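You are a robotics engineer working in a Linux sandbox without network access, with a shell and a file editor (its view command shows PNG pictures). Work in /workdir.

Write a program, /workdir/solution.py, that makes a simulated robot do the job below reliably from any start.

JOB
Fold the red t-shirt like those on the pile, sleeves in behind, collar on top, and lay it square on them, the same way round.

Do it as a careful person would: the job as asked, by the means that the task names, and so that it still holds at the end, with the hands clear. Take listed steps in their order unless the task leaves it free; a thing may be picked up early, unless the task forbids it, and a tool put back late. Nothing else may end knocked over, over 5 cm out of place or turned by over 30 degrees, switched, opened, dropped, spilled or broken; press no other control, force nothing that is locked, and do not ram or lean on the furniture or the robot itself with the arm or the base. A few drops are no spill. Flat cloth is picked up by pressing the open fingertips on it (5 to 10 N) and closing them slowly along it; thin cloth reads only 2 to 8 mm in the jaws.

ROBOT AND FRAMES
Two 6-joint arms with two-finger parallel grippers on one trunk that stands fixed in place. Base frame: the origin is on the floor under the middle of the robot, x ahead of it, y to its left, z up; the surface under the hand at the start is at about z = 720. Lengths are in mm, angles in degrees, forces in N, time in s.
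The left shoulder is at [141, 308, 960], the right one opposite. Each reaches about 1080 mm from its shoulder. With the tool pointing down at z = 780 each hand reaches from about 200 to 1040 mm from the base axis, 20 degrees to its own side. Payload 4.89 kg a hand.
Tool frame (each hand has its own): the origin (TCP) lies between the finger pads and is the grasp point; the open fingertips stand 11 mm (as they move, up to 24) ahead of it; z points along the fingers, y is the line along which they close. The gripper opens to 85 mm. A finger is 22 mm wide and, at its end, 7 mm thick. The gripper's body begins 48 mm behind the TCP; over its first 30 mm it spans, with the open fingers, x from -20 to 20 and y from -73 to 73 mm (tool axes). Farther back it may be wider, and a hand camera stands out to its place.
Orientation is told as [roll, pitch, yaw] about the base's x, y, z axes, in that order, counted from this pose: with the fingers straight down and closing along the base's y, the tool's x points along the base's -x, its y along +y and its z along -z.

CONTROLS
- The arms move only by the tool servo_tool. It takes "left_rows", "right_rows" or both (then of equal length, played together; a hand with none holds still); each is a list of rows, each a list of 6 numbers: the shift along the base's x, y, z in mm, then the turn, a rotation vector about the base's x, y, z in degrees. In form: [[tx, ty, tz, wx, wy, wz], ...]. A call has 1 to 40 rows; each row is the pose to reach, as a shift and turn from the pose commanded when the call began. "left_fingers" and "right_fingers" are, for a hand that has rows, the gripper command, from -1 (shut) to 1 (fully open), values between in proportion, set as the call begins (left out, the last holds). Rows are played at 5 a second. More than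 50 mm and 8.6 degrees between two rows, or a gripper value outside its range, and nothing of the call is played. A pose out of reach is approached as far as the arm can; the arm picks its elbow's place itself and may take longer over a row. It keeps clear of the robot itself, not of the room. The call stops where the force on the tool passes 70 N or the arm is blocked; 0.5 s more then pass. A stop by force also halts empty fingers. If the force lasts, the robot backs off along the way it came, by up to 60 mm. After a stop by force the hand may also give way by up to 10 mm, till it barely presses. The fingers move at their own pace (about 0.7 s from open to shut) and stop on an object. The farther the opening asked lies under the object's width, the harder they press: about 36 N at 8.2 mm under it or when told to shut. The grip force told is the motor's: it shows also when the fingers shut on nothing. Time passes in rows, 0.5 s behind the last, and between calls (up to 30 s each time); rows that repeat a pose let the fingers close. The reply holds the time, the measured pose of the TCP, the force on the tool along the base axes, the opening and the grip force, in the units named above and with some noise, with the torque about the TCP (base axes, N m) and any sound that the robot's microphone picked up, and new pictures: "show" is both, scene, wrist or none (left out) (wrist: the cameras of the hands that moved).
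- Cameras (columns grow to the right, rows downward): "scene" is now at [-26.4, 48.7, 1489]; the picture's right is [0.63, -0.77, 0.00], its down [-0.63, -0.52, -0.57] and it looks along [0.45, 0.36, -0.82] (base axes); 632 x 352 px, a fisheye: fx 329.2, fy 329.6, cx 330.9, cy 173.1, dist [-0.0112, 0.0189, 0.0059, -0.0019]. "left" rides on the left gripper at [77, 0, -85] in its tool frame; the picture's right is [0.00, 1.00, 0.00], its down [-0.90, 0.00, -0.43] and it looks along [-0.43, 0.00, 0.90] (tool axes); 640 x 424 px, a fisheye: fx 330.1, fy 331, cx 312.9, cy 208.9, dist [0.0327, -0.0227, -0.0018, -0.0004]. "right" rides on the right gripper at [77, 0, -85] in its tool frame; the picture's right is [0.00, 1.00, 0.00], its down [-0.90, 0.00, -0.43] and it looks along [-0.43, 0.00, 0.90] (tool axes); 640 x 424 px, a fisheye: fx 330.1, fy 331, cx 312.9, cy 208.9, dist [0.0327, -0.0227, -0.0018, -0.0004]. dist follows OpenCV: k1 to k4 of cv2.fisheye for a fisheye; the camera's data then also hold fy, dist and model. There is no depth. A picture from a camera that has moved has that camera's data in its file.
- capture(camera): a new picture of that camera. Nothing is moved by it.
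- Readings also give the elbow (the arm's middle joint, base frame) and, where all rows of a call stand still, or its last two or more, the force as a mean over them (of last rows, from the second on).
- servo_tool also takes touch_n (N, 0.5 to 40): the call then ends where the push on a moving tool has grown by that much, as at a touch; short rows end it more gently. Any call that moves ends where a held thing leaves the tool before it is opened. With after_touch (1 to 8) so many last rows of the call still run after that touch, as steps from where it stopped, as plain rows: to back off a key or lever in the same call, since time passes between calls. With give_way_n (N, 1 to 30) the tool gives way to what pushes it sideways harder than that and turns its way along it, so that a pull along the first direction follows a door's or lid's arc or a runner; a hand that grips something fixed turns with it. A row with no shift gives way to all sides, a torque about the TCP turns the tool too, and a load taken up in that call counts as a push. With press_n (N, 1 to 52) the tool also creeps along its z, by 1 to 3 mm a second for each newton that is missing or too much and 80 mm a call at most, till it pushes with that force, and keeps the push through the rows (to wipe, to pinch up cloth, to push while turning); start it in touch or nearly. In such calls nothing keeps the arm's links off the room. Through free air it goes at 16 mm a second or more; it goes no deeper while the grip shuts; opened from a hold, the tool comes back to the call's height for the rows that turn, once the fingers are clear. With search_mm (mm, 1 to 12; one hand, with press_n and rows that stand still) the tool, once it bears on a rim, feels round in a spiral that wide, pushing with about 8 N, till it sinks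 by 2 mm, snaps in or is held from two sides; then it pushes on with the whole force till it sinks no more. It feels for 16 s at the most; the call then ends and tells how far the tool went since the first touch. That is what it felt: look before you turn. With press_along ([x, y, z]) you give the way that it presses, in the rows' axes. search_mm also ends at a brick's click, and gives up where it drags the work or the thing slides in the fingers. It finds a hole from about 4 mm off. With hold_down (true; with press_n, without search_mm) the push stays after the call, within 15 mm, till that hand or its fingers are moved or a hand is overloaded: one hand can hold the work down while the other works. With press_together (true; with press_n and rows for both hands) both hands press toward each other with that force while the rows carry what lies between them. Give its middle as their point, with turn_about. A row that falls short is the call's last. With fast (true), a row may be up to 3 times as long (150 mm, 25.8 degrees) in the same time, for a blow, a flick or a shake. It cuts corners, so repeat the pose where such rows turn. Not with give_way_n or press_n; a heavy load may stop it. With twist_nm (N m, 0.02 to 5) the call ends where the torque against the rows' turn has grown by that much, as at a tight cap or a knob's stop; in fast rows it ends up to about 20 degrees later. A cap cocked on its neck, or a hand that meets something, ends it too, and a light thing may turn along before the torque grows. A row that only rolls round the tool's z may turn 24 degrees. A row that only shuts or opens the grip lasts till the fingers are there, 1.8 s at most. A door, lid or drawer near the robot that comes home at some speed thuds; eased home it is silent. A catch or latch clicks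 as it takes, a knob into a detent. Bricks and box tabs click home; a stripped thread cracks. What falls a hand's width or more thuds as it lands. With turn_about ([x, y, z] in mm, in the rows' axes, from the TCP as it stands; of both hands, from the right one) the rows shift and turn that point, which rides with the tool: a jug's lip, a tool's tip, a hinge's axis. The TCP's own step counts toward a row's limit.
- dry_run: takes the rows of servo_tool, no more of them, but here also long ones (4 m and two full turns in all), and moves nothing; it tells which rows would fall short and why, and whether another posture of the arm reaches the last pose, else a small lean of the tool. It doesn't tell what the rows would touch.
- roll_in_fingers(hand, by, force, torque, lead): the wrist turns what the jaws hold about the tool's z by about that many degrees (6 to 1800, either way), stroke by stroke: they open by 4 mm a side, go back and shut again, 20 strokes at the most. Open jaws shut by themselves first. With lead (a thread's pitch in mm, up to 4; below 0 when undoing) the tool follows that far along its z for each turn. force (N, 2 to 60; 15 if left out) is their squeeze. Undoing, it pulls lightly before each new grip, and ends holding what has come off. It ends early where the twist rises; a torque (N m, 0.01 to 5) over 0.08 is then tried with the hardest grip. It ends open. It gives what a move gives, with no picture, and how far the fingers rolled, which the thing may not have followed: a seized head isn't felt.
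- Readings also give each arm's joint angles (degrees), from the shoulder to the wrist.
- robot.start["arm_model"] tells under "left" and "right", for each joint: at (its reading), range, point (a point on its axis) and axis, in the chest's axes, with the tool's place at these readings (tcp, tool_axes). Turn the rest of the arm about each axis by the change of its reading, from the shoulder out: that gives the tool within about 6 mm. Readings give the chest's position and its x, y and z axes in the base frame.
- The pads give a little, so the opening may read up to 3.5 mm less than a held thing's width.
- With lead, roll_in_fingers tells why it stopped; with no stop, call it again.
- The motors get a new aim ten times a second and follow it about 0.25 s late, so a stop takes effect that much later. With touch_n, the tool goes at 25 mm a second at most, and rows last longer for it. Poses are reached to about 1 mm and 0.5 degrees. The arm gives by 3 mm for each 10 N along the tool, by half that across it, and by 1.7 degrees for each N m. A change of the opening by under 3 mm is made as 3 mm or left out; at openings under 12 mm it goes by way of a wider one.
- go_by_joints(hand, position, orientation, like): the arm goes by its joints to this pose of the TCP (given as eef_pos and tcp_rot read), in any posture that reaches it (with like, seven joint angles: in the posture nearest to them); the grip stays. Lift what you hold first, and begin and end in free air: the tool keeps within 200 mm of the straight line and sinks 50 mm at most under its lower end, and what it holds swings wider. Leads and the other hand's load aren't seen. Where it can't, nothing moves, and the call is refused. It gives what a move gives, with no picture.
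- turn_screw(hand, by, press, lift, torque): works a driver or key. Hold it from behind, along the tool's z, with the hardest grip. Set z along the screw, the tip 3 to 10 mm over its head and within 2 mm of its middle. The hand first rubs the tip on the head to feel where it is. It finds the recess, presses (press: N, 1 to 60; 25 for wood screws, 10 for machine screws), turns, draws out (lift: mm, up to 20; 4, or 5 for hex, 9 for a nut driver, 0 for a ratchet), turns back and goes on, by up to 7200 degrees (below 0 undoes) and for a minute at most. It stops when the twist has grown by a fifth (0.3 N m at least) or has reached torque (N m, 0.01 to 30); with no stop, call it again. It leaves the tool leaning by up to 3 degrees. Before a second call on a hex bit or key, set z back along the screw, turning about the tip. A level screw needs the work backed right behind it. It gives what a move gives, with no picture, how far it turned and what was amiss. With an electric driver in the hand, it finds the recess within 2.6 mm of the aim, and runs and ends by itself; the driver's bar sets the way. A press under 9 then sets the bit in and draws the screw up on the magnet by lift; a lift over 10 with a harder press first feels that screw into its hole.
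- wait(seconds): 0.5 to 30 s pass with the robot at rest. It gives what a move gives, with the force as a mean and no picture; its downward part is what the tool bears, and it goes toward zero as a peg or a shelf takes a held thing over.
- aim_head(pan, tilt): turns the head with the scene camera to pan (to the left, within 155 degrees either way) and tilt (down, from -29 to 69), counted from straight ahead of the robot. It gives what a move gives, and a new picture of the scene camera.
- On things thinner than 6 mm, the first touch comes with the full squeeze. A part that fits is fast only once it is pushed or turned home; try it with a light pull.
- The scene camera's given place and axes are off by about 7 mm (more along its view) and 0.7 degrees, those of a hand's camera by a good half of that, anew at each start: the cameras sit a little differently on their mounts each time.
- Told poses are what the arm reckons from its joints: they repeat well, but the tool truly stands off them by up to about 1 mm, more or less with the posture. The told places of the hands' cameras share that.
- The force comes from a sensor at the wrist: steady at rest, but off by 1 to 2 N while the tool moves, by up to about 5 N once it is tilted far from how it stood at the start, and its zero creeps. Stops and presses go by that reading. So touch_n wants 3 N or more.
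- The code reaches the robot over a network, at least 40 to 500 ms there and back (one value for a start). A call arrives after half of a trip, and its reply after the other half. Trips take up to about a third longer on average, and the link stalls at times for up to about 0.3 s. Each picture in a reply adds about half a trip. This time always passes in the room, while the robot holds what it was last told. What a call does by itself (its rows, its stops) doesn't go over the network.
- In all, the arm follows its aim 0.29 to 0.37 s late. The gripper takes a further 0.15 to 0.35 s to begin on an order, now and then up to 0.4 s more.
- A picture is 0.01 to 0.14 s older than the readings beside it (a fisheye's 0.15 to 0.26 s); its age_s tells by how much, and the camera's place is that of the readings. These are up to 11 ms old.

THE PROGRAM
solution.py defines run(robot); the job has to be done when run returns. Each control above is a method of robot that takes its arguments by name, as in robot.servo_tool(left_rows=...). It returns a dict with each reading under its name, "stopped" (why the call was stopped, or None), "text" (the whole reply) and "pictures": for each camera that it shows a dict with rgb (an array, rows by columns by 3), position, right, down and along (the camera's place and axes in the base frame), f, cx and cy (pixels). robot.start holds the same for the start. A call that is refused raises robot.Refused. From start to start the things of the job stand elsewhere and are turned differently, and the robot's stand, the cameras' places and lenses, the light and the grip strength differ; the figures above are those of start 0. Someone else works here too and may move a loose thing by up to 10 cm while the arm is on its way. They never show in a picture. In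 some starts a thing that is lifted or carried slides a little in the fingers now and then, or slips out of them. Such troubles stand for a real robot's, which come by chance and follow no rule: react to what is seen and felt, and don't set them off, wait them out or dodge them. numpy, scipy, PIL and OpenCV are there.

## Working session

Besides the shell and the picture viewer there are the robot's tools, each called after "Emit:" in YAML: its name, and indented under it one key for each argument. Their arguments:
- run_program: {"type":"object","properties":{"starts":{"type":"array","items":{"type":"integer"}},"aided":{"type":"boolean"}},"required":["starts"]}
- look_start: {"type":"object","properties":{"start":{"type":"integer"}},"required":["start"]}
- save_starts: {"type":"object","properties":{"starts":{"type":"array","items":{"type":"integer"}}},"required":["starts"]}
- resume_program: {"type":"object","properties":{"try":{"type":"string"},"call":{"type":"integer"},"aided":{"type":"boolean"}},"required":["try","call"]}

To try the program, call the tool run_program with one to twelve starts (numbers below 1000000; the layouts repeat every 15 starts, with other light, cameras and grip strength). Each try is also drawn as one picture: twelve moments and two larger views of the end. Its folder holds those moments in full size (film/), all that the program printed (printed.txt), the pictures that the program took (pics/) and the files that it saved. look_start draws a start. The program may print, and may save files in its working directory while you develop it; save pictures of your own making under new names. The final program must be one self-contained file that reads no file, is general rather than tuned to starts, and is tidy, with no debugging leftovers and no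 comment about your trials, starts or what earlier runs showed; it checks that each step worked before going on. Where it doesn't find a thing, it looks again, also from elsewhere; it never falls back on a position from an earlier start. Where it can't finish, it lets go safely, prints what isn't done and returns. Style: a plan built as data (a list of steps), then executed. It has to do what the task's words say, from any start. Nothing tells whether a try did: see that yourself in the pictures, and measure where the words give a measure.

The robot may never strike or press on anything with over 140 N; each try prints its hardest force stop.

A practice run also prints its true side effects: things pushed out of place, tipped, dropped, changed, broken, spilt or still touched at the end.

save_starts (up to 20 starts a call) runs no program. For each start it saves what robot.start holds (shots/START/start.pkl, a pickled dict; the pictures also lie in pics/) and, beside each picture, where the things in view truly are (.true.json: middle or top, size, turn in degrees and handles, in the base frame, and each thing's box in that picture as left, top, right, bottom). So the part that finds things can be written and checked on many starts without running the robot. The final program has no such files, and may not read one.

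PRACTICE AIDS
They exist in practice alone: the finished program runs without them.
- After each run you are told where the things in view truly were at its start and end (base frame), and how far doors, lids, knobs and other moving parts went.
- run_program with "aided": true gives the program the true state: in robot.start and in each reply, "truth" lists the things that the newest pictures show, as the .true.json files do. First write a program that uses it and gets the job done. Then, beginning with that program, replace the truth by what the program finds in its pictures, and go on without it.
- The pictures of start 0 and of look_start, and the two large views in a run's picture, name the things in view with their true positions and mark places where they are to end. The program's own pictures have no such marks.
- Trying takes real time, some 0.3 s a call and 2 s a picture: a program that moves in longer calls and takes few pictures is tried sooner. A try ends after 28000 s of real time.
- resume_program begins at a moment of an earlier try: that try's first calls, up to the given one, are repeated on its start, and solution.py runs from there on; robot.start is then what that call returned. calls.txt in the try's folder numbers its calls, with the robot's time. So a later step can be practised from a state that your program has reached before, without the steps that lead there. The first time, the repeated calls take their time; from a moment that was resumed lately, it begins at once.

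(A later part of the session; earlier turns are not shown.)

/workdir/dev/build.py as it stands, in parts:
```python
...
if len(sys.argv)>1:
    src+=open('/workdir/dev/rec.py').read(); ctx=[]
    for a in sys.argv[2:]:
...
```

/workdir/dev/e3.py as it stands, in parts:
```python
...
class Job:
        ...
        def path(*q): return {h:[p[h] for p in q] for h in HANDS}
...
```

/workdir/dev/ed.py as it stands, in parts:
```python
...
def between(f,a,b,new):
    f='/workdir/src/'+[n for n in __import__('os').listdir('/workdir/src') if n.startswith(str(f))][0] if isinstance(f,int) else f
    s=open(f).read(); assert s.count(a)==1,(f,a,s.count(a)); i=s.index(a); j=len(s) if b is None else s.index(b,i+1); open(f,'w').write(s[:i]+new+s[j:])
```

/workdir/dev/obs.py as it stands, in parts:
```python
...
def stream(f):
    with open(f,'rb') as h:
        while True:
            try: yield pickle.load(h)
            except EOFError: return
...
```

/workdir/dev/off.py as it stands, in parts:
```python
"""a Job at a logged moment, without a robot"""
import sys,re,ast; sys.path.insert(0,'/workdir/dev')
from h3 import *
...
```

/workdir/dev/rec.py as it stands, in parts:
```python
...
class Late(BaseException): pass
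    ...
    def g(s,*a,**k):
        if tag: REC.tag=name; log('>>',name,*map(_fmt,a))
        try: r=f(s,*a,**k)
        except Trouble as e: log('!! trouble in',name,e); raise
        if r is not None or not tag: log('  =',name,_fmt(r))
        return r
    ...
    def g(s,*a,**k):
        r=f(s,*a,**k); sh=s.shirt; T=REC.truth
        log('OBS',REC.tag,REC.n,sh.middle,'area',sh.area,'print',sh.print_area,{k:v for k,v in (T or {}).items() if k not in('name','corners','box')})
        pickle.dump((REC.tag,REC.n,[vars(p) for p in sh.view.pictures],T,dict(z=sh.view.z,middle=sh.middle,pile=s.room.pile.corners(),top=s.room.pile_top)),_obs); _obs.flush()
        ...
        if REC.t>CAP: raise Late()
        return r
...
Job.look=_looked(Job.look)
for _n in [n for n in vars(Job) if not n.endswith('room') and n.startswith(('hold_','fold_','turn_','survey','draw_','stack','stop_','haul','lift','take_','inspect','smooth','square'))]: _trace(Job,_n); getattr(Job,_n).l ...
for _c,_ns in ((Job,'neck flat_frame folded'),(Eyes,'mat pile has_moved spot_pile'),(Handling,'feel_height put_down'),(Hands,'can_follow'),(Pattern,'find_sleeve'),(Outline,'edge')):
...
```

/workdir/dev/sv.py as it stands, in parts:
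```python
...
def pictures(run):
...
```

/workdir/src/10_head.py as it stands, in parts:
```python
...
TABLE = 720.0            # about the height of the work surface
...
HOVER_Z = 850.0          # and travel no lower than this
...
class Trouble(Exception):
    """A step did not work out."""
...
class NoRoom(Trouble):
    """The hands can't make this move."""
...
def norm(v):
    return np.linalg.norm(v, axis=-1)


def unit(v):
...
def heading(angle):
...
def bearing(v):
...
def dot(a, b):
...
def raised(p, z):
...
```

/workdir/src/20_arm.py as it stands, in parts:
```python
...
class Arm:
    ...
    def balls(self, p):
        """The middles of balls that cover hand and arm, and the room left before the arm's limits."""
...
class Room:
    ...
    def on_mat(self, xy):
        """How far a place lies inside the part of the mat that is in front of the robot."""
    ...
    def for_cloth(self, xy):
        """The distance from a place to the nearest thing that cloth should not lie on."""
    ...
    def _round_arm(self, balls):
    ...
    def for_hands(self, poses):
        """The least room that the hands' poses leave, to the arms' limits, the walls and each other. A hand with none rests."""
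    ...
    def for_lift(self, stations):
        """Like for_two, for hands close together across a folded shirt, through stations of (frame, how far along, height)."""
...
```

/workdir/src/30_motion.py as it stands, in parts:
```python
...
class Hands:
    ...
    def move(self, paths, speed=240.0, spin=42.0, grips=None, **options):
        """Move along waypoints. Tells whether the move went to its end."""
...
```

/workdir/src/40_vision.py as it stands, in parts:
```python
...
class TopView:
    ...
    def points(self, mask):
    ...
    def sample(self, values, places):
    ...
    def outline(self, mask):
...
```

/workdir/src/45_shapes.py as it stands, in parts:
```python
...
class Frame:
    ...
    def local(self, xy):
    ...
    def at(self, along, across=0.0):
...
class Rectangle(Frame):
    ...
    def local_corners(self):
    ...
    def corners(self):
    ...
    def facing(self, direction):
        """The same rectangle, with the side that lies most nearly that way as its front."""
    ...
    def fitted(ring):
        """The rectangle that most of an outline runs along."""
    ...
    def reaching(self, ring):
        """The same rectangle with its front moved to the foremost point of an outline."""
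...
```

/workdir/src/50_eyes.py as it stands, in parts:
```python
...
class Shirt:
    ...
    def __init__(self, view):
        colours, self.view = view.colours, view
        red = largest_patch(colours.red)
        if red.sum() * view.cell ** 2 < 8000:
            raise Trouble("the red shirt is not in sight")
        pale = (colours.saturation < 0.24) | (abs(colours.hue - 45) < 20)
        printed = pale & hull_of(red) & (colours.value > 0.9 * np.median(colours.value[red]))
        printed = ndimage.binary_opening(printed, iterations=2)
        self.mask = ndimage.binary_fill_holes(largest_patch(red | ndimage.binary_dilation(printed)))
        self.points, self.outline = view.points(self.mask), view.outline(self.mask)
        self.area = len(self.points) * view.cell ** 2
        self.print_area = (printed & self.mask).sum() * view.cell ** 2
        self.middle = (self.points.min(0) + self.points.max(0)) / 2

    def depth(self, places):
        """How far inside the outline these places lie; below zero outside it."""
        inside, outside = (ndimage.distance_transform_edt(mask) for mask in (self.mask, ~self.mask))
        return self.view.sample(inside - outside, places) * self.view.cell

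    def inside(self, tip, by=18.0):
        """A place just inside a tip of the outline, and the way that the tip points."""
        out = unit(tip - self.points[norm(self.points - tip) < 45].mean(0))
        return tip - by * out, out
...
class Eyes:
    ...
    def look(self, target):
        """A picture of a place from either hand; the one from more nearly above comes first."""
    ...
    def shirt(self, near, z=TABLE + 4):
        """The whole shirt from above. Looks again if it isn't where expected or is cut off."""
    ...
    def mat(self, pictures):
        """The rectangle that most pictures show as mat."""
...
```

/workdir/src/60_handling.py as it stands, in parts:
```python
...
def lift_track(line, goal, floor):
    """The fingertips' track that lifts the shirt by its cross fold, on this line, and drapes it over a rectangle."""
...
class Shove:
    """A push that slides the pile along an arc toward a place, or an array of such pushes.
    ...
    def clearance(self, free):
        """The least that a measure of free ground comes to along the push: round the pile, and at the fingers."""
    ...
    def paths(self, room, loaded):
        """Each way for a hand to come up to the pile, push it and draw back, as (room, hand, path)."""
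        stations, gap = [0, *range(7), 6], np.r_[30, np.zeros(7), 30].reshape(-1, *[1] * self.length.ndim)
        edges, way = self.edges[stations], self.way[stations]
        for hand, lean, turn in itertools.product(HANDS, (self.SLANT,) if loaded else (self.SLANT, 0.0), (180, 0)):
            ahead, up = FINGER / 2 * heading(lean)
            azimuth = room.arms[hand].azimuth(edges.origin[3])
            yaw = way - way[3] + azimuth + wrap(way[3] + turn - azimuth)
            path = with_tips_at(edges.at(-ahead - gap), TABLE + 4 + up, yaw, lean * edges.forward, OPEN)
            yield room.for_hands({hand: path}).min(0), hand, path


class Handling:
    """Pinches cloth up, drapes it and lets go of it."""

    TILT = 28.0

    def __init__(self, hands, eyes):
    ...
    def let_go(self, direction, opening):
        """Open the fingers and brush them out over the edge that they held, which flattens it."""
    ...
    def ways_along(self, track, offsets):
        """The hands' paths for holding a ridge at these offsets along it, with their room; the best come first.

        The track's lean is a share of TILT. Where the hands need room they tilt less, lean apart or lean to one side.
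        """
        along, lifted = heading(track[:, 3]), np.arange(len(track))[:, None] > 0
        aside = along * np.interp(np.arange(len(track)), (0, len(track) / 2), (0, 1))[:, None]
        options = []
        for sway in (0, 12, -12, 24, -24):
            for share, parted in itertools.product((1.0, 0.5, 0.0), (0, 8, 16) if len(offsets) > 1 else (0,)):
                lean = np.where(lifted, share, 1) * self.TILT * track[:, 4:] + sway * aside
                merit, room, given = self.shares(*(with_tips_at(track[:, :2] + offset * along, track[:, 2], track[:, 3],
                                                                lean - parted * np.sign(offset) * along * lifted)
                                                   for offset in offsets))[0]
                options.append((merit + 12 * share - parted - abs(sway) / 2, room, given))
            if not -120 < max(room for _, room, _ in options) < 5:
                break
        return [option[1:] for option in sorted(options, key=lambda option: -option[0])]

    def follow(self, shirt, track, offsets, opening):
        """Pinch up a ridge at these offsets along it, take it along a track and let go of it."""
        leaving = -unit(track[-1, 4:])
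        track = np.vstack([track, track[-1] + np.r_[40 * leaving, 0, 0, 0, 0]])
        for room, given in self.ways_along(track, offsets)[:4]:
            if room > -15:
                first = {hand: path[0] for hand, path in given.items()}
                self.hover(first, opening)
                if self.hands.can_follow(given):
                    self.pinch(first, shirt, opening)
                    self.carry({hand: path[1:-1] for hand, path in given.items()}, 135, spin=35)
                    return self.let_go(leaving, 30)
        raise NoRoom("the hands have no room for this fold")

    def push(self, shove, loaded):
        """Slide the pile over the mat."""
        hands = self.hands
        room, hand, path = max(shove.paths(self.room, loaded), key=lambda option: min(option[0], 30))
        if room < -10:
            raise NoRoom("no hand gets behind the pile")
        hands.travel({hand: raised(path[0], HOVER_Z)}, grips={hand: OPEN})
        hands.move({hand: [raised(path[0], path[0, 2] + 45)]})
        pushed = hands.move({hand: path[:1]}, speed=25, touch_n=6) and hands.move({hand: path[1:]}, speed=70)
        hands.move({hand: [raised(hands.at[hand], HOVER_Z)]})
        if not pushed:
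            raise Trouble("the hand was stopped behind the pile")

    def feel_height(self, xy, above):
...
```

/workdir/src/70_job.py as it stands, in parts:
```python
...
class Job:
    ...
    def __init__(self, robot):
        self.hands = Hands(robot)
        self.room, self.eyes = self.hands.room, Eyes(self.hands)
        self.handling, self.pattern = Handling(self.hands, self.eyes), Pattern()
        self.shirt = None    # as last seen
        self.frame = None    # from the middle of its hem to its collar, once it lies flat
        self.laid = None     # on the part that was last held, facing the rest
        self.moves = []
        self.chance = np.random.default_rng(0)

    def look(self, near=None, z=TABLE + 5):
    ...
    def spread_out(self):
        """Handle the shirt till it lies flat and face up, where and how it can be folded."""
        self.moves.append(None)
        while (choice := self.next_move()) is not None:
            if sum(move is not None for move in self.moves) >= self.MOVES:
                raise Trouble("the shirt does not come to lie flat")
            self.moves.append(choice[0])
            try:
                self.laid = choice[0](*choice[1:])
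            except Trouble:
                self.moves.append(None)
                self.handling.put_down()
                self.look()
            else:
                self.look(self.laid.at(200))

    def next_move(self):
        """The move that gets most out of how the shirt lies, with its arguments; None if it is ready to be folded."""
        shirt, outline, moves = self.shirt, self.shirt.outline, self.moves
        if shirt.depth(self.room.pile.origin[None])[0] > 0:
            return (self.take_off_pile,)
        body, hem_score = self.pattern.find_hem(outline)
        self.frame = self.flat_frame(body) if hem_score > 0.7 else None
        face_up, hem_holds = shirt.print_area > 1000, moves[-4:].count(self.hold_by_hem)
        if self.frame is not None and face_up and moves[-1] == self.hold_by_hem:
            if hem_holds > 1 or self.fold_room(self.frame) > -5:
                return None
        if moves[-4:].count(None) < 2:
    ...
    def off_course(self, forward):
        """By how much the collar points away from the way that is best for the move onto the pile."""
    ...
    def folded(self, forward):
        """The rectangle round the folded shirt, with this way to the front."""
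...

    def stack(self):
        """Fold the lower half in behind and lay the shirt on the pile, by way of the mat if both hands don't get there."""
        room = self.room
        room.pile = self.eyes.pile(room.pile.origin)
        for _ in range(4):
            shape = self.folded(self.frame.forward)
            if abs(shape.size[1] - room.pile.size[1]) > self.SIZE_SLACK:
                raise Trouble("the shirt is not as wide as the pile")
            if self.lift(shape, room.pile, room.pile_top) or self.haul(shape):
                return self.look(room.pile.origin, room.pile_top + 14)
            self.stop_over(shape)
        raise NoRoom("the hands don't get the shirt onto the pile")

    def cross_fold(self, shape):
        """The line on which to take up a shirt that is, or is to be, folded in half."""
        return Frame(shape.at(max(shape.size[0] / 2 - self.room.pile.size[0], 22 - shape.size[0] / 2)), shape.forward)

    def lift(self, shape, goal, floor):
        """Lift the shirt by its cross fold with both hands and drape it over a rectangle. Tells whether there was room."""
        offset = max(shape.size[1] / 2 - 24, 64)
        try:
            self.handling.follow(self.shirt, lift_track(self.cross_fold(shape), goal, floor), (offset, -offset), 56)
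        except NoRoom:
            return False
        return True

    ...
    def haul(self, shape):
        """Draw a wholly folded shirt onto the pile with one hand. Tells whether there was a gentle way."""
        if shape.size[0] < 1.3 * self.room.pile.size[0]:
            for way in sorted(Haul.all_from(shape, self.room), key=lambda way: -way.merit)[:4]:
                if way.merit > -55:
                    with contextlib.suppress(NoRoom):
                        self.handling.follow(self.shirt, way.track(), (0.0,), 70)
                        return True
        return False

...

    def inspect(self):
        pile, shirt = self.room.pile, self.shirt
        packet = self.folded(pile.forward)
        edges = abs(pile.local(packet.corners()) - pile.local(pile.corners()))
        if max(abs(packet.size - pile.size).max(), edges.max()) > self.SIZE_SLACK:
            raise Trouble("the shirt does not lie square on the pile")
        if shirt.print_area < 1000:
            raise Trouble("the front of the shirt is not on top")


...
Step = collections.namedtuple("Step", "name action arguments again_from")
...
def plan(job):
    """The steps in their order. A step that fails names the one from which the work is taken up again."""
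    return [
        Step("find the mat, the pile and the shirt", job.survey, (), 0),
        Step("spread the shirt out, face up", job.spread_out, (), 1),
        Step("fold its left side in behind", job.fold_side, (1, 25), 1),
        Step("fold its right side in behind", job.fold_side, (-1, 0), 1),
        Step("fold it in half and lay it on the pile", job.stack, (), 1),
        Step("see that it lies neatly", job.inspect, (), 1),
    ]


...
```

```bash
cd /workdir && cat > /tmp/e2.py <<'EOF'
import sys; sys.path.insert(0,'/workdir/dev'); from ed import *
sub(50,'''        self.middle = (self.points.min(0) + self.points.max(0)) / 2

    def depth(self, places):
        """How far inside the outline these places lie; below zero outside it."""
        inside, outside = (ndimage.distance_transform_edt(mask) for mask in (self.mask, ~self.mask))
        return self.view.sample(inside - outside, places) * self.view.cell
''','''        self.middle = (self.points.min(0) + self.points.max(0)) / 2
        self.depths = view.cell * (ndimage.distance_transform_edt(self.mask) - ndimage.distance_transform_edt(~self.mask))

    def depth(self, places):
        """How far inside the outline these places lie; below zero outside it."""
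        return self.view.sample(self.depths, places)

    def covers(self, place):
        return self.depth(place[None])[0] > 0
''')
sub(60,'''        """Slide the pile over the mat."""''','''        """Slide the pile over the mat, with or without the red shirt on it."""''')
sub(60,'''        pushed = hands.move({hand: path[:1]}, speed=25, touch_n=6) and hands.move({hand: path[1:]}, speed=70)
        hands.move({hand: [raised(hands.at[hand], HOVER_Z)]})
        if not pushed:
            raise Trouble("the hand was stopped behind the pile")
''','''        if hands.move({hand: path[:1]}, speed=25, touch_n=6):
            hands.move({hand: path[1:]}, speed=70)
        hands.move({hand: [raised(hands.at[hand], HOVER_Z)]})
''')
sub(60,'''            yield room.for_hands({hand: path}).min(0), hand, path

''','''            yield room.for_hands({hand: path}).min(0), hand, path

    def room_both_ways(self, room):
        """The least room that a hand has for this push and for the one that brings the pile back, loaded."""
        back = Shove(self.piles[-1], self.piles[0].origin)
        return np.min([np.max([option[0] for option in shove.paths(room, shove is back)], 0) for shove in (self, back)], 0)

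''')
sub(70,'''        self.moves = []
''','''        self.moves = []
        self.trail = []      # where the pile stood before each push that is not yet undone
''')
sub(70,'''        if shirt.depth(self.room.pile.origin[None])[0] > 0:''','''        if shirt.covers(self.room.pile.origin):''')
sub(70,'''        self.moves.append(None)
        while (choice''','''        with contextlib.suppress(NoRoom):
            self.return_pile()
        self.moves.append(None)
        while (choice''')
between(70,"    def stack(self):","    def cross_fold(",'''    def stack(self):
        """Fold the lower half in behind and lay the shirt on the pile, which is slid nearer if both hands don't get there."""
        room = self.room
        room.pile = self.eyes.pile(room.pile.origin)
        for _ in range(5):
            shape = self.folded(self.frame.forward)
            if abs(shape.size[1] - room.pile.size[1]) > self.SIZE_SLACK:
                raise Trouble("the shirt is not as wide as the pile")
            if self.lift(shape, room.pile, room.pile_top):
                return self.look(room.pile.origin, room.pile_top + 14)
            route = self.route_to_berth(shape)
            if not len(route):
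                self.stop_over(shape)
            for place in route:
                self.trail.append(room.pile)
                self.shove_pile(place)
        raise NoRoom("the hands don't get the shirt onto the pile")

''')
between(70,"    def lift(self, shape","    def inspect(self):",'''    def lift_plan(self, shape, goal, floor):
        """The track for lifting the shirt onto a rectangle, and where the hands hold its cross fold."""
        offset = max(shape.size[1] / 2 - 24, 64)
        return lift_track(self.cross_fold(shape), goal, floor), (offset, -offset)

    def lift(self, shape, goal, floor):
        """Lift the shirt by its cross fold with both hands and drape it over a rectangle. Tells whether there was room."""
        try:
            self.handling.follow(self.shirt, *self.lift_plan(shape, goal, floor), 56)
        except NoRoom:
            return False
        return True

    def lift_room(self, line, goal, floor):
        """Roughly the room that the hands have for such a lift."""
        rim, high = goal.size[0] / 2, floor + goal.size[0] + 20
        room = self.room.for_lift([(line, 0, TABLE + 24), (line, 190, high), (goal, rim + 40, high), (goal, -rim - 10, floor + 46)])
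        return np.where(dot(line.forward, goal.forward) > -0.2, room.max(0), -100)

    def stop_over(self, shape):
        """Lay the shirt, folded in half, where on the mat it is out of the pile's way and is easily taken up again."""
        room, pile = self.room, self.room.pile
        xy, angle = room.places()
        places = Rectangle(xy, heading(angle), *pile.size)
        free = np.min([room.for_cloth(places.at(*corner)) for corner in places.local_corners()], 0) > 25
        places = places[free & (self.off_course(places.forward) < 35) & (norm(xy - shape.origin) > 60)]
        rooms = np.minimum(self.lift_room(self.cross_fold(shape)[None], places, TABLE), self.lift_room(self.cross_fold(places), places, TABLE))
        score = np.minimum(rooms, 20) + 0.15 * norm(places.origin - pile.origin) + 2 * np.minimum(rooms - 8, 0) - 0.2 * self.off_course(places.forward)
        for i in np.argsort(-score)[:31:5]:
            if self.lift(shape, places[i], TABLE):
                self.frame = places[i]
                return self.look(self.frame.origin, TABLE + 14)
        raise NoRoom("the hands have no room to fold the shirt in half")

    # Sliding the pile

    def free_of_shirt(self, xy):
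        return np.minimum(self.room.on_mat(xy) - 10, -self.shirt.depth(xy) - 30)

    def route_to_berth(self, shape):
        """The places through which to push the pile so that both hands get the shirt onto it; none if there is no way."""
        room, choices = self.room, Shove.choices()
        piles, routes, merits = room.pile[None], np.zeros((1, 0, 2)), np.zeros(1)
        for _ in range(2):
            start, choice = np.indices((len(routes), len(choices))).reshape(2, -1)
            places = piles[start].at(*choices[choice].T)
            free = Shove(piles[start], places).clearance(self.free_of_shirt) > 0
            if not free.any():
                break
            start, places = start[free], places[free]
            shoves = Shove(piles[start], places)
            rooms = shoves.room_both_ways(room)
            start, piles = start[rooms > 0], shoves.piles[-1][rooms > 0]
            routes = np.concatenate([routes[start], piles.origin[:, None]], 1)
            merits = merits[start] + (np.minimum(rooms, 20) / 2 - 0.04 * shoves.length)[rooms > 0]
            rooms = self.lift_room(self.cross_fold(shape)[None], piles, room.pile_top)
            for i in np.argsort(-merits - np.minimum(rooms, 30) - 1e3 * (rooms > 5))[:6]:
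                if rooms[i] > 5 and self.handling.ways_along(*self.lift_plan(shape, piles[i], room.pile_top))[0][0] > 5:
                    return routes[i]
        return []

    def shove_pile(self, place):
        """Push the pile toward a place and see where it has gone. With the red shirt on it, that shows where."""
        room, pile = self.room, self.room.pile
        shove, before = Shove(pile, place), Rectangle.fitted(self.shirt.outline.ring).facing(pile.forward)
        loaded = self.shirt.covers(pile.origin)
        if not loaded and shove.clearance(self.free_of_shirt) < -25:
            raise NoRoom("the shirt lies in the pile's way")
        self.handling.push(shove, loaded)
        room.pile = shove.piles[-1]
        if loaded:
            self.look(room.pile.origin, room.pile_top + 14)
            after = Rectangle.fitted(self.shirt.outline.ring).facing(room.pile.forward)
            middle, front = after.at(*before.local(pile.at([0, 1])).T)
            room.pile = Rectangle(middle, front - middle, *pile.size)
        else:
            room.pile = self.eyes.pile(room.pile.origin)

    def return_pile(self):
        """Push the pile back the way that it came."""
        while self.trail:
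            goal = self.trail[-1]
            for _ in range(4):
                if norm(self.room.pile.origin - goal.origin) > 18:
                    self.shove_pile(goal.origin)
            if norm(self.room.pile.origin - goal.origin) > 35 or self.room.pile.forward @ goal.forward < 0.9:
                raise NoRoom("the pile is not back in its place")
            self.trail.pop()

    # The last look

''')
sub(70,'''        Step("see that it lies neatly", job.inspect, (), 1),''','''        Step("push the pile back to its place, if it was moved", job.return_pile, (), 5),
        Step("see that the shirt lies neatly", job.inspect, (), 1),''')
sub(60,"for sway in (0, 12, -12, 24, -24):","for sway in (0, 12, -12):")
sub(60,"            if room > -15:\n","            if room > -10:\n")
sub(60,'''        along, lifted = heading(track[:, 3]), np.arange(len(track))[:, None] > 0
''','''        track = np.vstack([track, track[-1] - np.r_[40 * unit(track[-1, 4:]), 0, 0, 0, 0]])
        along, lifted = heading(track[:, 3]), np.arange(len(track))[:, None] > 0
''')
sub(60,'''        leaving = -unit(track[-1, 4:])
        track = np.vstack([track, track[-1] + np.r_[40 * leaving, 0, 0, 0, 0]])
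        for room''','''        for room''')
sub(60,"return self.let_go(leaving, 30)","return self.let_go(-unit(track[-1, 4:]), 30)")
sub(60,"(0, 8, 16) if len(offsets) > 1 else (0,)):","(0, 8, 16)):")
sub('/workdir/dev/rec.py',"'haul',","'shove_','return_','route_',")
sub('/workdir/dev/rec.py',"not n.endswith('room')","not n.endswith(('room','plan'))")
EOF
python3 /tmp/e2.py && cat > dev/k6.py <<'EOF'
import sys,time; sys.path.insert(0,'/workdir/dev'); from off import *
np.set_printoptions(precision=0,suppress=True,linewidth=200)
for a in sys.argv[1:]:
    run,n=a.split(':'); J=at('022_start'+run,int(n)); P=J.room.pile
    sh=Rectangle.fitted(J.shirt.outline.ring).facing(J.frame.forward).reaching(J.shirt.outline.ring); t=time.process_time()
    print(a,'layout',int(run)%15,'strip',sh.origin,round(bearing(sh.forward)),sh.size,'pile',P.origin,round(bearing(P.forward)),'direct',round(J.handling.ways_along(*J.lift_plan(sh,P,762))[0][0]))
    r=J.route_to_berth(sh); print('   route',np.array(r).tolist() and np.array(r).round().tolist(),'cpu',round(time.process_time()-t,1))
    for q in r:
        s=Shove(P,q); P=s.piles[-1]; b=Shove(P,s.piles[0].origin)
        print('    ',P.origin,round(bearing(P.forward)),'len',round(s.length),'clear',round(s.clearance(J.free_of_shirt)),'forth',[round(o[0]) for o in s.paths(J.room,False)],'back',[round(o[0]) for o in b.paths(J.room,True)])
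    if len(r): print('     lift',[(round(x),g['left'][-1,4:]) for x,g in J.handling.ways_along(*J.lift_plan(sh,P,762))[:3]])
EOF
python3 dev/k6.py 15:151 20:110 17:107 17:121 23:109 16:107 19:122
```

```text
15:151 layout 0 strip [511. 215.] 32 [430. 192.] pile [822. -92.] 5 direct -15
   route [] cpu 1.6
20:110 layout 5 strip [598. 225.] -2 [435. 187.] pile [ 825. -191.] 14 direct -48
   route [] cpu 1.7
17:107 layout 2 strip [ 599. -126.] 1 [432. 187.] pile [ 382. -682.] -55 direct -184
   route [[563.0, -418.0]] cpu 0.9
     [ 563. -418.] -14 len 327 clear 48 forth [-362, -362, -289, -289, -74, -74, 26, 26] back [-184, -184, 107, 64]
     lift [(13, array([14., -3.])), (12, array([0., 0.])), (12, array([ 12., -11.]))]
17:121 layout 2 strip [ 719. -230.] 11 [229. 199.] pile [ 381. -683.] -55 direct -183
   route [[534.0, -498.0], [563.0, -423.0]] cpu 1.7
     [ 534. -498.] -24 len 243 clear 59 forth [-363, -363, -290, -290, -75, -75, 25, 25] back [-184, -184, 108, 64]
     [ 563. -423.] -19 len 80 clear 7 forth [-330, -330, -213, -213, 84, 64, 103, 103] back [11, 11, 108, 64]
     lift [(12, array([13., -5.])), (12, array([0., 0.])), (13, array([ 11., -12.]))]
23:109 layout 8 strip [ 586. -136.] -16 [434. 193.] pile [ 216. -755.] -55 direct -205
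   route [[484.0, -458.0]] cpu 0.9
     [ 484. -458.] -29 len 403 clear 35 forth [-438, -438, -345, -345, -95, -95, 40, -9] back [-183, -183, 72, 64]
     lift [(8, array([0., 0.])), (-10, array([-4., -7.])), (-35, array([ -8., -14.]))]
16:107 layout 1 strip [631.  36.] -179 [444. 185.] pile [ 576. -340.] -5 direct -68
   route [] cpu 1.7
19:122 layout 4 strip [592.  98.] 176 [432. 184.] pile [ 598. -298.] 13 direct -69
   route [] cpu 2.0
```

```bash
cd /workdir && cat > dev/k7.py <<'EOF'
import sys,time; sys.path.insert(0,'/workdir/dev'); from off import *
np.set_printoptions(precision=0,suppress=True,linewidth=200)
for a in sys.argv[1:]:
    run,n=a.split(':'); J=at('022_start'+run,int(n)); P=J.room.pile; R=J.room
    sh=Rectangle.fitted(J.shirt.outline.ring).facing(J.frame.forward).reaching(J.shirt.outline.ring)
    pl=P.at(*Shove.choices().T); S=Shove(P[None][np.zeros(len(pl),int)],pl); c=S.clearance(J.free_of_shirt); b=S.room_both_ways(R); L=J.lift_room(J.cross_fold(sh)[None],S.piles[-1],762)
    print(a)
    for i in np.argsort(-np.minimum(L,c+20))[:14]:
        print('  ',pl[i],round(bearing(S.piles[-1][i].forward)),'clear',round(c[i]),'hands',round(b[i]),'lift',round(L[i]),round(J.handling.ways_along(*J.lift_plan(sh,S.piles[-1][i],762))[0][0]))
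    o=J.handling.ways_along(*J.lift_plan(sh,S.piles[-1][np.argmax(np.minimum(L,c+20))],762)); why(J,o[0][1])
EOF
python3 dev/k7.py 15:151 20:110
```

```text
15:151
   [822. -12.] -5 clear 65 hands -96 lift 15 8
   [808.  68.] 5 clear 19 hands -96 lift 15 15
   [793.  66.] 16 clear 30 hands -96 lift 15 12
   [822.  68.] -5 clear 13 hands -96 lift 15 13
   [779.  63.] 26 clear 45 hands -96 lift 15 13
   [818. -12.] 0 clear 65 hands -96 lift 13 9
   [586. -49.] -26 clear -7 hands -68 lift 14 13
   [815. -12.] 5 clear 65 hands -96 lift 8 13
   [836.  68.] -15 clear 17 hands -96 lift 7 6
   [811. -12.] 10 clear 65 hands -96 lift 0 12
   [833. 148.] -10 clear -21 hands -96 lift 2 6
   [808. -13.] 16 clear 65 hands -96 lift -8 12
   [582. -81.] -10 clear -7 hands -68 lift -10 10
   [851. 227.] -15 clear -31 hands -96 lift -12 -13
    left reach [158 204 204 204 198 122  41  16  18  18  18  20  24  25  25  24  61  97 133 168 194 194] 
      wall [122 190 267 285 274 201 127  70  25  25  25  25  43  61  79  98 127 156 185 214 243 274] 
      lean [ 0  0  0  0  0  0  0 12 32 32 32 32 25 19 13  6  8  9 11 12 14 14]
    right reach [173 105  29  27  25  25  17  19  13  13  13  16  15  14  30  46  81 115 148 180 187 186] 
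      wall [114 124 144 131  89  75  65  61  28  28  28  28  41  38  31  23  17  19  21  19   8  17] 
      lean [ 0  0  0 16 16 16 16 20 24 24 24 24 17 11  8  6  8  9 11 12 14 14]
      gaps [40 40 40 57 58 59 60 72 88 88 88 88 77 64 54 40 40 40 40 40 40 40] (np.int64(0), np.int64(6), np.int64(6))
20:110
   [802. -32.] 3 clear 16 hands -124 lift 21 12
   [787. -35.] 14 clear 16 hands -124 lift 18 12
   [816. -31.] -7 clear 16 hands -124 lift 12 13
   [ 434. -106.] -38 clear -9 hands -46 lift 23 12
   [774. -39.] 24 clear 16 hands -124 lift 4 15
   [ 507. -151.] -28 clear 38 hands -50 lift -6 11
   [760. -44.] 34 clear -5 hands -124 lift -10 15
   [769.  43.] 14 clear -40 hands -124 lift 13 14
   [ 813. -112.] 3 clear 16 hands -124 lift -23 13
   [ 810. -112.] 8 clear 16 hands -124 lift -26 10
   [ 806. -113.] 14 clear 16 hands -124 lift -26 1
   [801.  48.] -2 clear -48 hands -124 lift 21 12
   [738.  33.] 29 clear -51 hands -124 lift 13 13
   [ 585. -183.] -17 clear 38 hands -53 lift -34 -9
    left reach [204 204 204 131  77  35  31  23  13  13  13  15  21  25  28  69 109 147 177 171 165 163] 
      wall [188 252 289 228 194 159 136 113  89  89  89  89 109 130 150 181 213 244 275 261 245 223] 
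      lean [ 0  0  0  0  0  0  8 16 24 24 24 24 19 14  9 12 16 19 22 25 28 28]
    right reach [133  83  23  16  24  20  12  19  22  22  22  25  14  21  46  90 133 175 190 188 184 183] 
      wall [164 154 152 129  94  69  58  60  51  51  51  43  44  44  47  45  43  34  22  19  20  18] 
      lean [ 0  0  0 12 16 16 16 20 24 24 24 24 15 10  9 12 16 19 22 25 28 28]
      gaps [35 35 35 58 63 61 62 70 79 79 79 79 64 51 35 35 35 35 35 35 35 35] (np.int64(0), np.int64(6), np.int64(6))
```

```bash
cd /workdir && cat > dev/k8.py <<'EOF'
import sys,time; sys.path.insert(0,'/workdir/dev'); from off import *
np.set_printoptions(precision=0,suppress=True,linewidth=200)
for a,pl in (('15:151',(808,68)),('20:110',(802,-32))):
    run,n=a.split(':'); J=at('022_start'+run,int(n)); P=J.room.pile; R=J.room
    S=Shove(P,np.array(pl,float)); B=Shove(S.piles[-1],P.origin); print(R.mat.corners(),P.corners())
    for s,l in ((S,False),(B,True)):
        for r,h,p in s.paths(R,l):
            b,re=arms[h].balls(p); print(l,h,round(r),p[0],'reach',re.min().round(),'wall',R._round_arm(b).min().round())
EOF
python3 dev/k8.py
```

```text
[[1032.  847.]
 [ 239.  845.]
 [ 242. -358.]
 [1035. -356.]] [[ 928.   14.]
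 [ 699.   -7.]
 [ 717. -197.]
 [ 945. -176.]]
False left -219 [ 835. -232.  739.  -85.   -3.   36.] reach -219.0 wall -70.0
False left -219 [ 835. -232.  739.   95.   -3.   36.] reach -219.0 wall -70.0
False left -99 [ 835. -228.  735.  -85.   -0.    0.] reach -99.0 wall 82.0
False left -99 [ 835. -228.  735.   95.   -0.    0.] reach -99.0 wall 17.0
False right -187 [ 835. -232.  739.  -85.   -3.   36.] reach 96.0 wall -187.0
False right -187 [ 835. -232.  739.   95.   -3.   36.] reach 96.0 wall -187.0
False right -96 [ 835. -228.  735.  -85.   -0.    0.] reach 65.0 wall -96.0
False right -96 [ 835. -228.  735.   95.   -0.    0.] reach 65.0 wall -96.0
True left 96 [796. 208. 739.  95.   3. -36.] reach 96.0 wall 127.0
True left 64 [796. 208. 739. -85.   3. -36.] reach 96.0 wall 64.0
True right -154 [796. 208. 739.  95.   3. -36.] reach -154.0 wall 122.0
True right -154 [796. 208. 739. -85.   3. -36.] reach -154.0 wall 64.0
[[ 287.  791.]
 [ 285. -401.]
 [1077. -402.]
 [1079.  790.]] [[ 913.  -73.]
 [ 692. -126.]
 [ 737. -309.]
 [ 958. -255.]]
False left -318 [ 858. -326.  739.  -76.   -8.   35.] reach -318.0 wall -115.0
False left -318 [ 858. -326.  739.  104.   -8.   35.] reach -318.0 wall -115.0
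False left -178 [ 857. -322.  735.  -76.   -0.    0.] reach -178.0 wall 33.0
False left -178 [ 857. -322.  735.  104.   -0.    0.] reach -178.0 wall -30.0
False right -178 [ 858. -326.  739.  -76.   -8.   35.] reach 76.0 wall -178.0
False right -178 [ 858. -326.  739.  104.   -8.   35.] reach 76.0 wall -178.0
False right -124 [ 857. -322.  735.  -76.   -0.    0.] reach 110.0 wall -124.0
False right -124 [ 857. -322.  735.  104.   -0.    0.] reach 110.0 wall -124.0
True left 97 [795. 107. 739.  93.   2. -36.] reach 97.0 wall 127.0
True left 64 [795. 107. 739. -87.   2. -36.] reach 97.0 wall 64.0
True right -84 [795. 107. 739.  93.   2. -36.] reach -84.0 wall 104.0
True right -84 [795. 107. 739. -87.   2. -36.] reach -84.0 wall 64.0
```

```bash
cd /workdir && rm -f view/*.png; cat dev/sv.py | head -30; ls runs/022_start15 runs/022_start15/film; grep -h "TRUTH" runs/022_start15/log.txt runs/022_start20/log.txt runs/022_start17/log.txt | cut -c1-600
```

```text
import sys; sys.path.insert(0,'/workdir/dev')
from obs import *
def handpose(p):
    A=np.array([p['right'],p['down'],p['along']]); B=np.array([[0,1,0],[-.903,0,-.43],[-.43,0,.903]])
    T=A.T@B; pos=np.array(p['position'])-T@np.array([77,0,-85.])
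    R=Rotation.from_matrix(T*[-1,1,-1]); return pose_from_reading(pos,R.as_euler('xyz',degrees=True),0)
def pictures(run):
    for n,tag,res in stream(run+'/shots.pkl'):
        for c,p in res['pictures'].items(): yield n,tag,c,Picture(p,None if c=='scene' else handpose(p)),res
if __name__=='__main__':
    rows=[]
    for r in sys.argv[2:]:
        ps=[p for n,tag,c,p,res in pictures(r) if tag=='start' and n>0][:6]
        rows.append([cv2.resize(p.rgb,(320,212)) for p in ps])
    grid(rows,sys.argv[1])
runs/022_start15:
calls.txt
film
film.png
log.txt
obs.pkl
pics
printed.txt
shots.pkl
solution.py

runs/022_start15/film:
00_0s.png
01_25s.png
02_52s.png
03_78s.png
04_108s.png
05_136s.png
06_175s.png
07_229s.png
08_289s.png
09_361s.png
10_456s.png
11_544s.png
TRUTH {'red t-shirt': ([406.0, 527.0, 733.0], None), 'folded teal t-shirt': ([822.0, -91.0, 751.0], -85.0), 'folded yellow t-shirt': ([823.0, -85.0, 730.0], -87.0), 'green game deck': ([480.0, -565.0, 760.0], -90.0), 'game leg': ([320.0, -517.0, 770.0], -90.0), 'frog game leaflet': ([734.0, -585.0, 853.0], -90.0)}
TRUTH {'red t-shirt': ([820.0, -196.0, 775.0], None), 'folded teal t-shirt': ([826.0, -187.0, 751.0], -77.0), 'game leg': ([370.0, -567.0, 770.0], -90.0), 'green game deck': ([530.0, -615.0, 760.0], -90.0), 'folded yellow t-shirt': ([825.0, -178.0, 730.0], -79.0), 'frog game leaflet': ([783.0, -635.0, 853.0], -90.0), 'deck rest': ([530.0, -615.0, 731.0], -90.0)}
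TRUTH {'red t-shirt': ([644.0, -302.0, 725.0], None), 'folded teal t-shirt': ([369.0, -685.0, 751.0], -151.0), 'folded yellow t-shirt': ([380.0, -683.0, 730.0], -149.0), 'frog game leaflet': ([-36.0, -1003.0, 853.0], -135.0)}
```

```bash
cd /workdir && python3 -c "
import cv2,numpy as np
ims=[cv2.imread(f'runs/022_start{s}/film/00_0s.png') for s in (15,20,17,26)]
print(ims[0].shape)
ims=[cv2.resize(i,(760,int(760*i.shape[0]/i.shape[1]))) for i in ims]
cv2.imwrite('view/a.png',np.vstack([np.hstack(ims[:2]),np.hstack(ims[2:])]))"
```

```text
(400, 640, 3)
```

View /workdir/view/a.png

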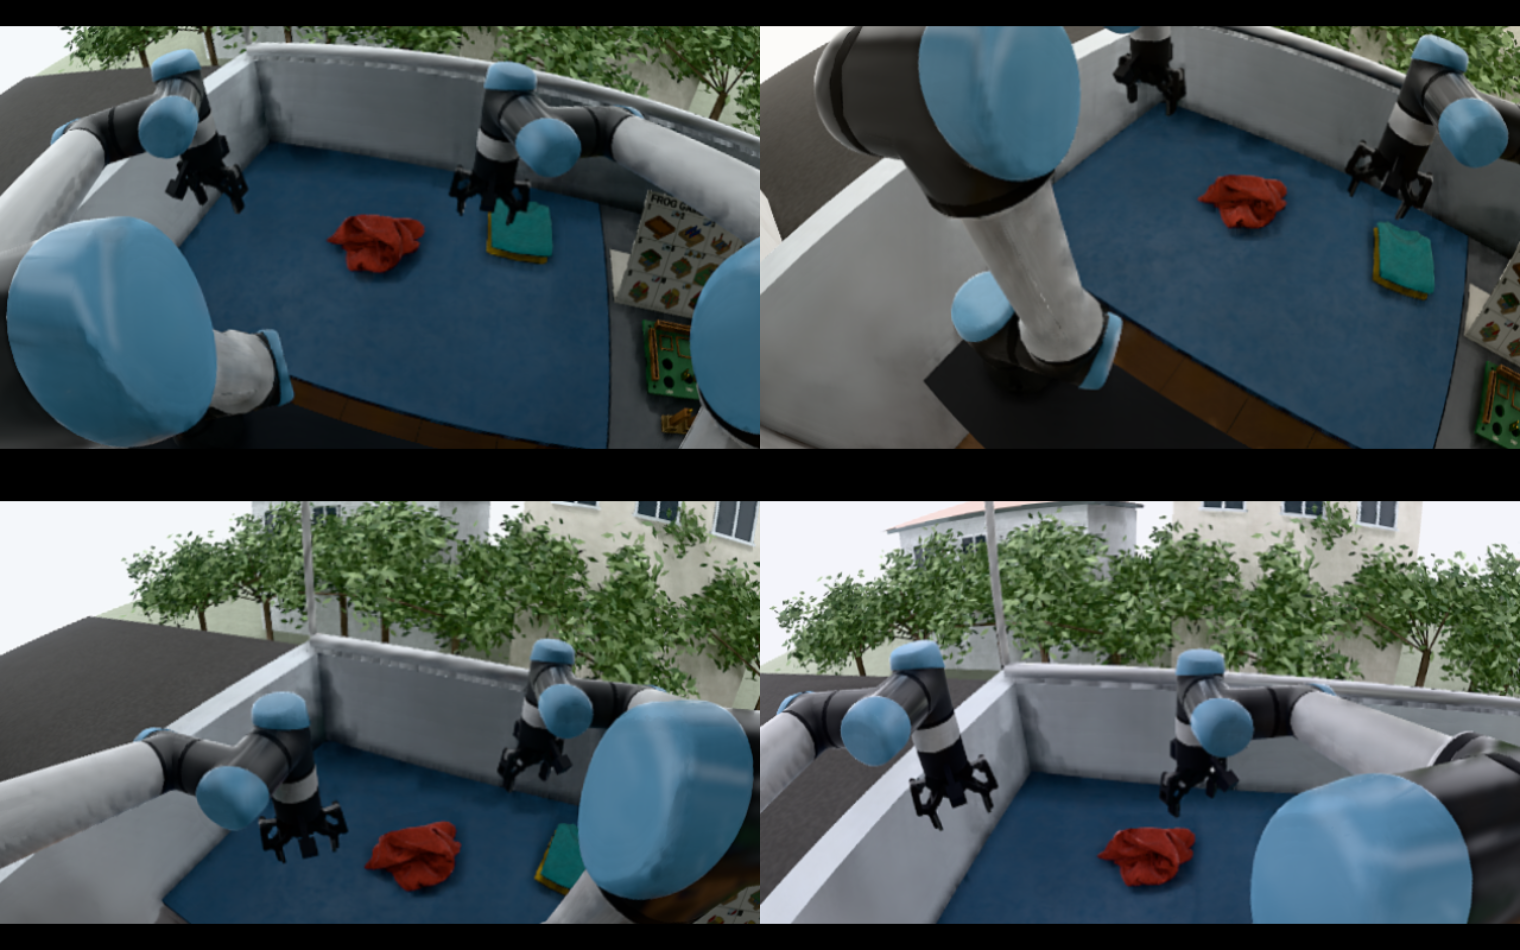

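```bash
cd /workdir && python3 - <<'EOF'
import json,glob,numpy as np,sys
sys.path.insert(0,'dev'); from h3 import *
np.set_printoptions(precision=0,suppress=True,linewidth=200)
for i in range(15):
    th={}
    for f in glob.glob(f'shots/{i}/pics/*.true.json'):
        for t in json.load(open(f))['things']: th[t['name']]=t
    J=job(i); M=J.room.mat
    print(i,[(k,t.get('size'),M.local(np.array(t['centre'][:2])),t['centre'][2]) for k,t in th.items() if 'shirt' not in k])
print(th)
EOF
grep -h "^CTX" runs/022_start1[5-9]/log.txt runs/022_start2*/log.txt | grep -o "'mat': [^]]*]" | uniq
```

```text
0 []
1 []
2 []
3 []
4 []
5 []
6 []
7 []
8 []
9 []
10 []
11 []
12 []
13 []
14 []
{'red t-shirt': {'name': 'red t-shirt', 'centre': [609.0, 49.0, 746.0], 'corners': [[536.0, -20.0, 751.0], [694.0, -55.0, 727.0], [658.0, 152.0, 728.0], [504.0, 100.0, 725.0]], 'top_z': 793.0, 'own_corners': [[626.0, 40.0, 721.0], [600.0, 101.0, 721.0], [583.0, 140.0, 725.0], [664.0, -33.0, 721.0]], 'lies_open': 0.24, 'neck': [625.0, 163.0, 721.0], 'box': [59, 111, 213, 253]}, 'folded teal t-shirt': {'name': 'folded teal t-shirt', 'centre': [718.0, -277.0, 751.0], 'size': [189.0, 229.0, 21.0], 'yaw': -57.0, 'tilt': 0, 'foot_top_z': [741.0, 762.0], 'box': [-29, 188, 55, 308]}, 'folded yellow t-shirt': {'name': 'folded yellow t-shirt', 'centre': [713.0, -279.0, 730.0], 'size': [189.0, 229.0, 21.0], 'yaw': -60.0, 'tilt': 0, 'foot_top_z': [718.0, 742.0], 'box': [-11, 178, 59, 296]}}
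'mat': [637.0, 244.6, 0.15, 792.8, 1202.6]
'mat': [588.4, -3.7, 89.87, 1198.9, 792.7]
'mat': [481.9, -349.6, 45.18, 1194.7, 805.4]
'mat': [591.8, -8.1, 89.52, 1200.9, 795.4]
'mat': [592.2, -9.8, 0.2, 787.6, 1196.0]
'mat': [681.8, 194.3, 89.92, 1191.6, 792.2]
'mat': [594.2, 89.6, 89.29, 1207.6, 808.7]
'mat': [379.9, -392.9, 44.92, 1216.5, 794.0]
'mat': [631.8, 41.5, 89.64, 1188.9, 788.3]
'mat': [405.9, -495.9, 45.22, 1202.0, 793.4]
'mat': [685.2, 94.0, 90.24, 1198.1, 791.5]
'mat': [587.7, 41.2, 0.18, 798.1, 1207.3]
```

```bash
cd /workdir && python3 - <<'EOF'
import sys,numpy as np
sys.path.insert(0,'dev'); from obs import *
for r in (15,20,17):
    seen={}
    for n,tag,res in stream(f'runs/022_start{r}/shots.pkl'):
        for t in res.get('truth') or []:
            if 'shirt' not in t['name']: seen[t['name']]=t
        if n>40: break
    for t in seen.values(): print(r,{k:v for k,v in t.items() if k!='box'})
EOF
```

```text
15 {'name': 'green game deck', 'centre': [480.0, -565.0, 760.0], 'size': [240.0, 200.0, 36.0], 'yaw': -90.0, 'tilt': 0, 'foot_top_z': [742.0, 778.0]}
15 {'name': 'game leg', 'centre': [320.0, -517.0, 770.0], 'size': [18.0, 18.0, 90.0], 'yaw': -90.0, 'tilt': 0, 'foot_top_z': [725.0, 815.0]}
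20 {'name': 'game leg', 'centre': [370.0, -567.0, 770.0], 'size': [18.0, 18.0, 90.0], 'yaw': -90.0, 'tilt': 0, 'foot_top_z': [725.0, 815.0]}
20 {'name': 'green game deck', 'centre': [530.0, -615.0, 760.0], 'size': [240.0, 200.0, 36.0], 'yaw': -90.0, 'tilt': 0, 'foot_top_z': [742.0, 778.0]}
```

```bash
cd /workdir && cat > dev/k9.py <<'EOF'
import sys,time; sys.path.insert(0,'/workdir/dev'); from off import *
np.set_printoptions(precision=0,suppress=True,linewidth=200)
for a in ('15:151','20:110'):
  for out in (0,50):
    run,n=a.split(':'); J=at('022_start'+run,int(n)); P=J.room.pile; R=J.room
    k=np.argmin(R.normals[:,1]); R.limits[k]+=out
    sh=Rectangle.fitted(J.shirt.outline.ring).facing(J.frame.forward).reaching(J.shirt.outline.ring)
    o=J.handling.ways_along(*J.lift_plan(sh,P,762)); print(a,out,[(round(r),g['right'][-1,4:].round().tolist()) for r,g in o[:5]]); why(J,o[0][1])
EOF
python3 dev/k9.py; python3 - <<'EOF'
import sys; sys.path.insert(0,'/workdir/dev')
from sv import *
ims=[]
for r in (15,20):
    ps=[p for n,tag,c,p,res in pictures(f'/workdir/runs/022_start{r}') if n<14 and c=='right']
    ims.append([p.rgb for p in ps[:4]])
print([len(i) for i in ims])
cv2.imwrite('/workdir/view/a.png',np.vstack([np.hstack([cv2.resize(x,(480,318)) for x in r]) for r in ims])[...,::-1])
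EOF
```

```text
15:151 0 [(-15, [1.0, -12.0]), (-20, [15.0, -11.0]), (-23, [29.0, -9.0]), (-33, [0.0, -4.0]), (-41, [0.0, 0.0])]
    left reach [158 201 198 195 192 137  57  30  26  12  15  19  15  26  18  26  34  61  88 113 138 171] 
      wall [122 189 265 275 280 209 138  83  37  32  32  32  49  70  86 108 130 157 184 211 237 268] 
      lean [ 0  1  2  3  4  5  7 17 37 34 35 36 28 25 18 15 12 12 12 12 12 12]
    right reach [173 103  26  23  25  26  18  18  26  25  24  25  21  15  27  18  49  79 109 138 167 168] 
      wall [114 127 150 140  95  77  67  60  23  23  23  23  37  35  26  21  12   2  -6  -9 -11 -15] 
      lean [ 0  1  2 16 16 16 16 20 28 28 28 28 21 15 13 12 12 12 12 12 12 12]
      gaps [40 40 40 57 57 56 56 70 91 87 87 87 76 68 58 49 40 40 40 40 40 40] (np.int64(19), np.int64(6), np.int64(6))
15:151 50 [(12, [29.0, -9.0]), (12, [15.0, -11.0]), (12, [1.0, -12.0]), (7, [0.0, -4.0]), (2, [14.0, -3.0])]
    left reach [158 201 198 195 192 137  57  30  26  12  15  19  26  14  17  57  95 131 165 197 193 190] 
      wall [122 189 265 275 280 209 138  83  37  32  32  32  53  69  90 121 153 184 216 246 229 236] 
      lean [ 0  1  2  3  4  5  7 17 37 34 35 36 30 21 15 17 20 22 25 28 30 30]
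    right reach [173 103  26  23  25  26  18  18  26  25  24  25  17  25  32  77 121 161 159 157 156 155] 
      wall [164 177 200 190 145 105  68  60  23  23  23  23  37  39  37  40  36  28  17  16  15  12] 
      lean [ 0  1  2 16 16 16 16 20 28 28 28 28 21 17 15 17 20 22 25 28 30 30]
      gaps [40 40 40 57 57 56 56 70 91 87 87 87 74 57 40 40 40 40 40 40 40 40] (np.int64(14), np.int64(6), np.int64(6))
20:110 0 [(-48, [3.0, -12.0]), (-62, [16.0, -8.0]), (-81, [30.0, -5.0]), (-79, [1.0, -4.0]), (-86, [27.0, 7.0])]
    left reach [204 201 197 133  76  28  16  17  19  21  23  15  25  18  25  13  17  21  42  62  81  99] 
      wall [188 252 281 228 192 157 133 113  98  98  98  93 114 130 151 168 189 193 187 180 174 164] 
      lean [ 0  1  2  3  4  5 13 25 42 43 44 41 37 30 26 19 15 12 12 12 12 12]
    right reach [133  79  16  25  22  24  19  27  27  27  27  12  26  20  13  44  76 107 137 168 168 168] 
      wall [164 157 159 130  91  75  68  63  47  46  45  40  39  38  31  13  -8 -22 -28 -34 -40 -48] 
      lean [ 0  1  2 14 14 15 16 21 26 26 27 24 20 15 12 12 12 12 12 12 12 12]
      gaps [-26 -27 -27   0  -3  -7  -8   5  27  27  27  21  16   5   2 -14 -22 -29 -29 -29 -29 -29] (np.int64(20), np.int64(4), np.int64(3))
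20:110 50 [(-8, [3.0, -12.0]), (-20, [16.0, -8.0]), (-31, [30.0, -5.0]), (-29, [1.0, -4.0]), (-44, [0.0, 0.0])]
    left reach [204 201 197 133  76  28  16  17  19  21  23  15  25  18  25  13  17  21  42  62  81 106] 
      wall [188 252 281 228 192 157 133 113  98  98  98  93 114 130 151 168 189 210 236 262 271 258] 
      lean [ 0  1  2  3  4  5 13 25 42 43 44 41 37 30 26 19 15 12 12 12 12 12]
    right reach [133  79  16  25  22  24  19  27  27  27  27  12  26  20  13  44  76 107 137 168 168 168] 
      wall [188 207 209 180 141 105  70  65  47  46  45  40  40  38  31  25  20  14   9   4  -1  -8] 
      lean [ 0  1  2 14 14 15 16 21 26 26 27 24 20 15 12 12 12 12 12 12 12 12]
      gaps [35 35 35 66 62 58 59 72 87 86 85 82 80 70 67 53 46 35 35 35 35 35] (np.int64(0), np.int64(6), np.int64(6))
[4, 4]
```

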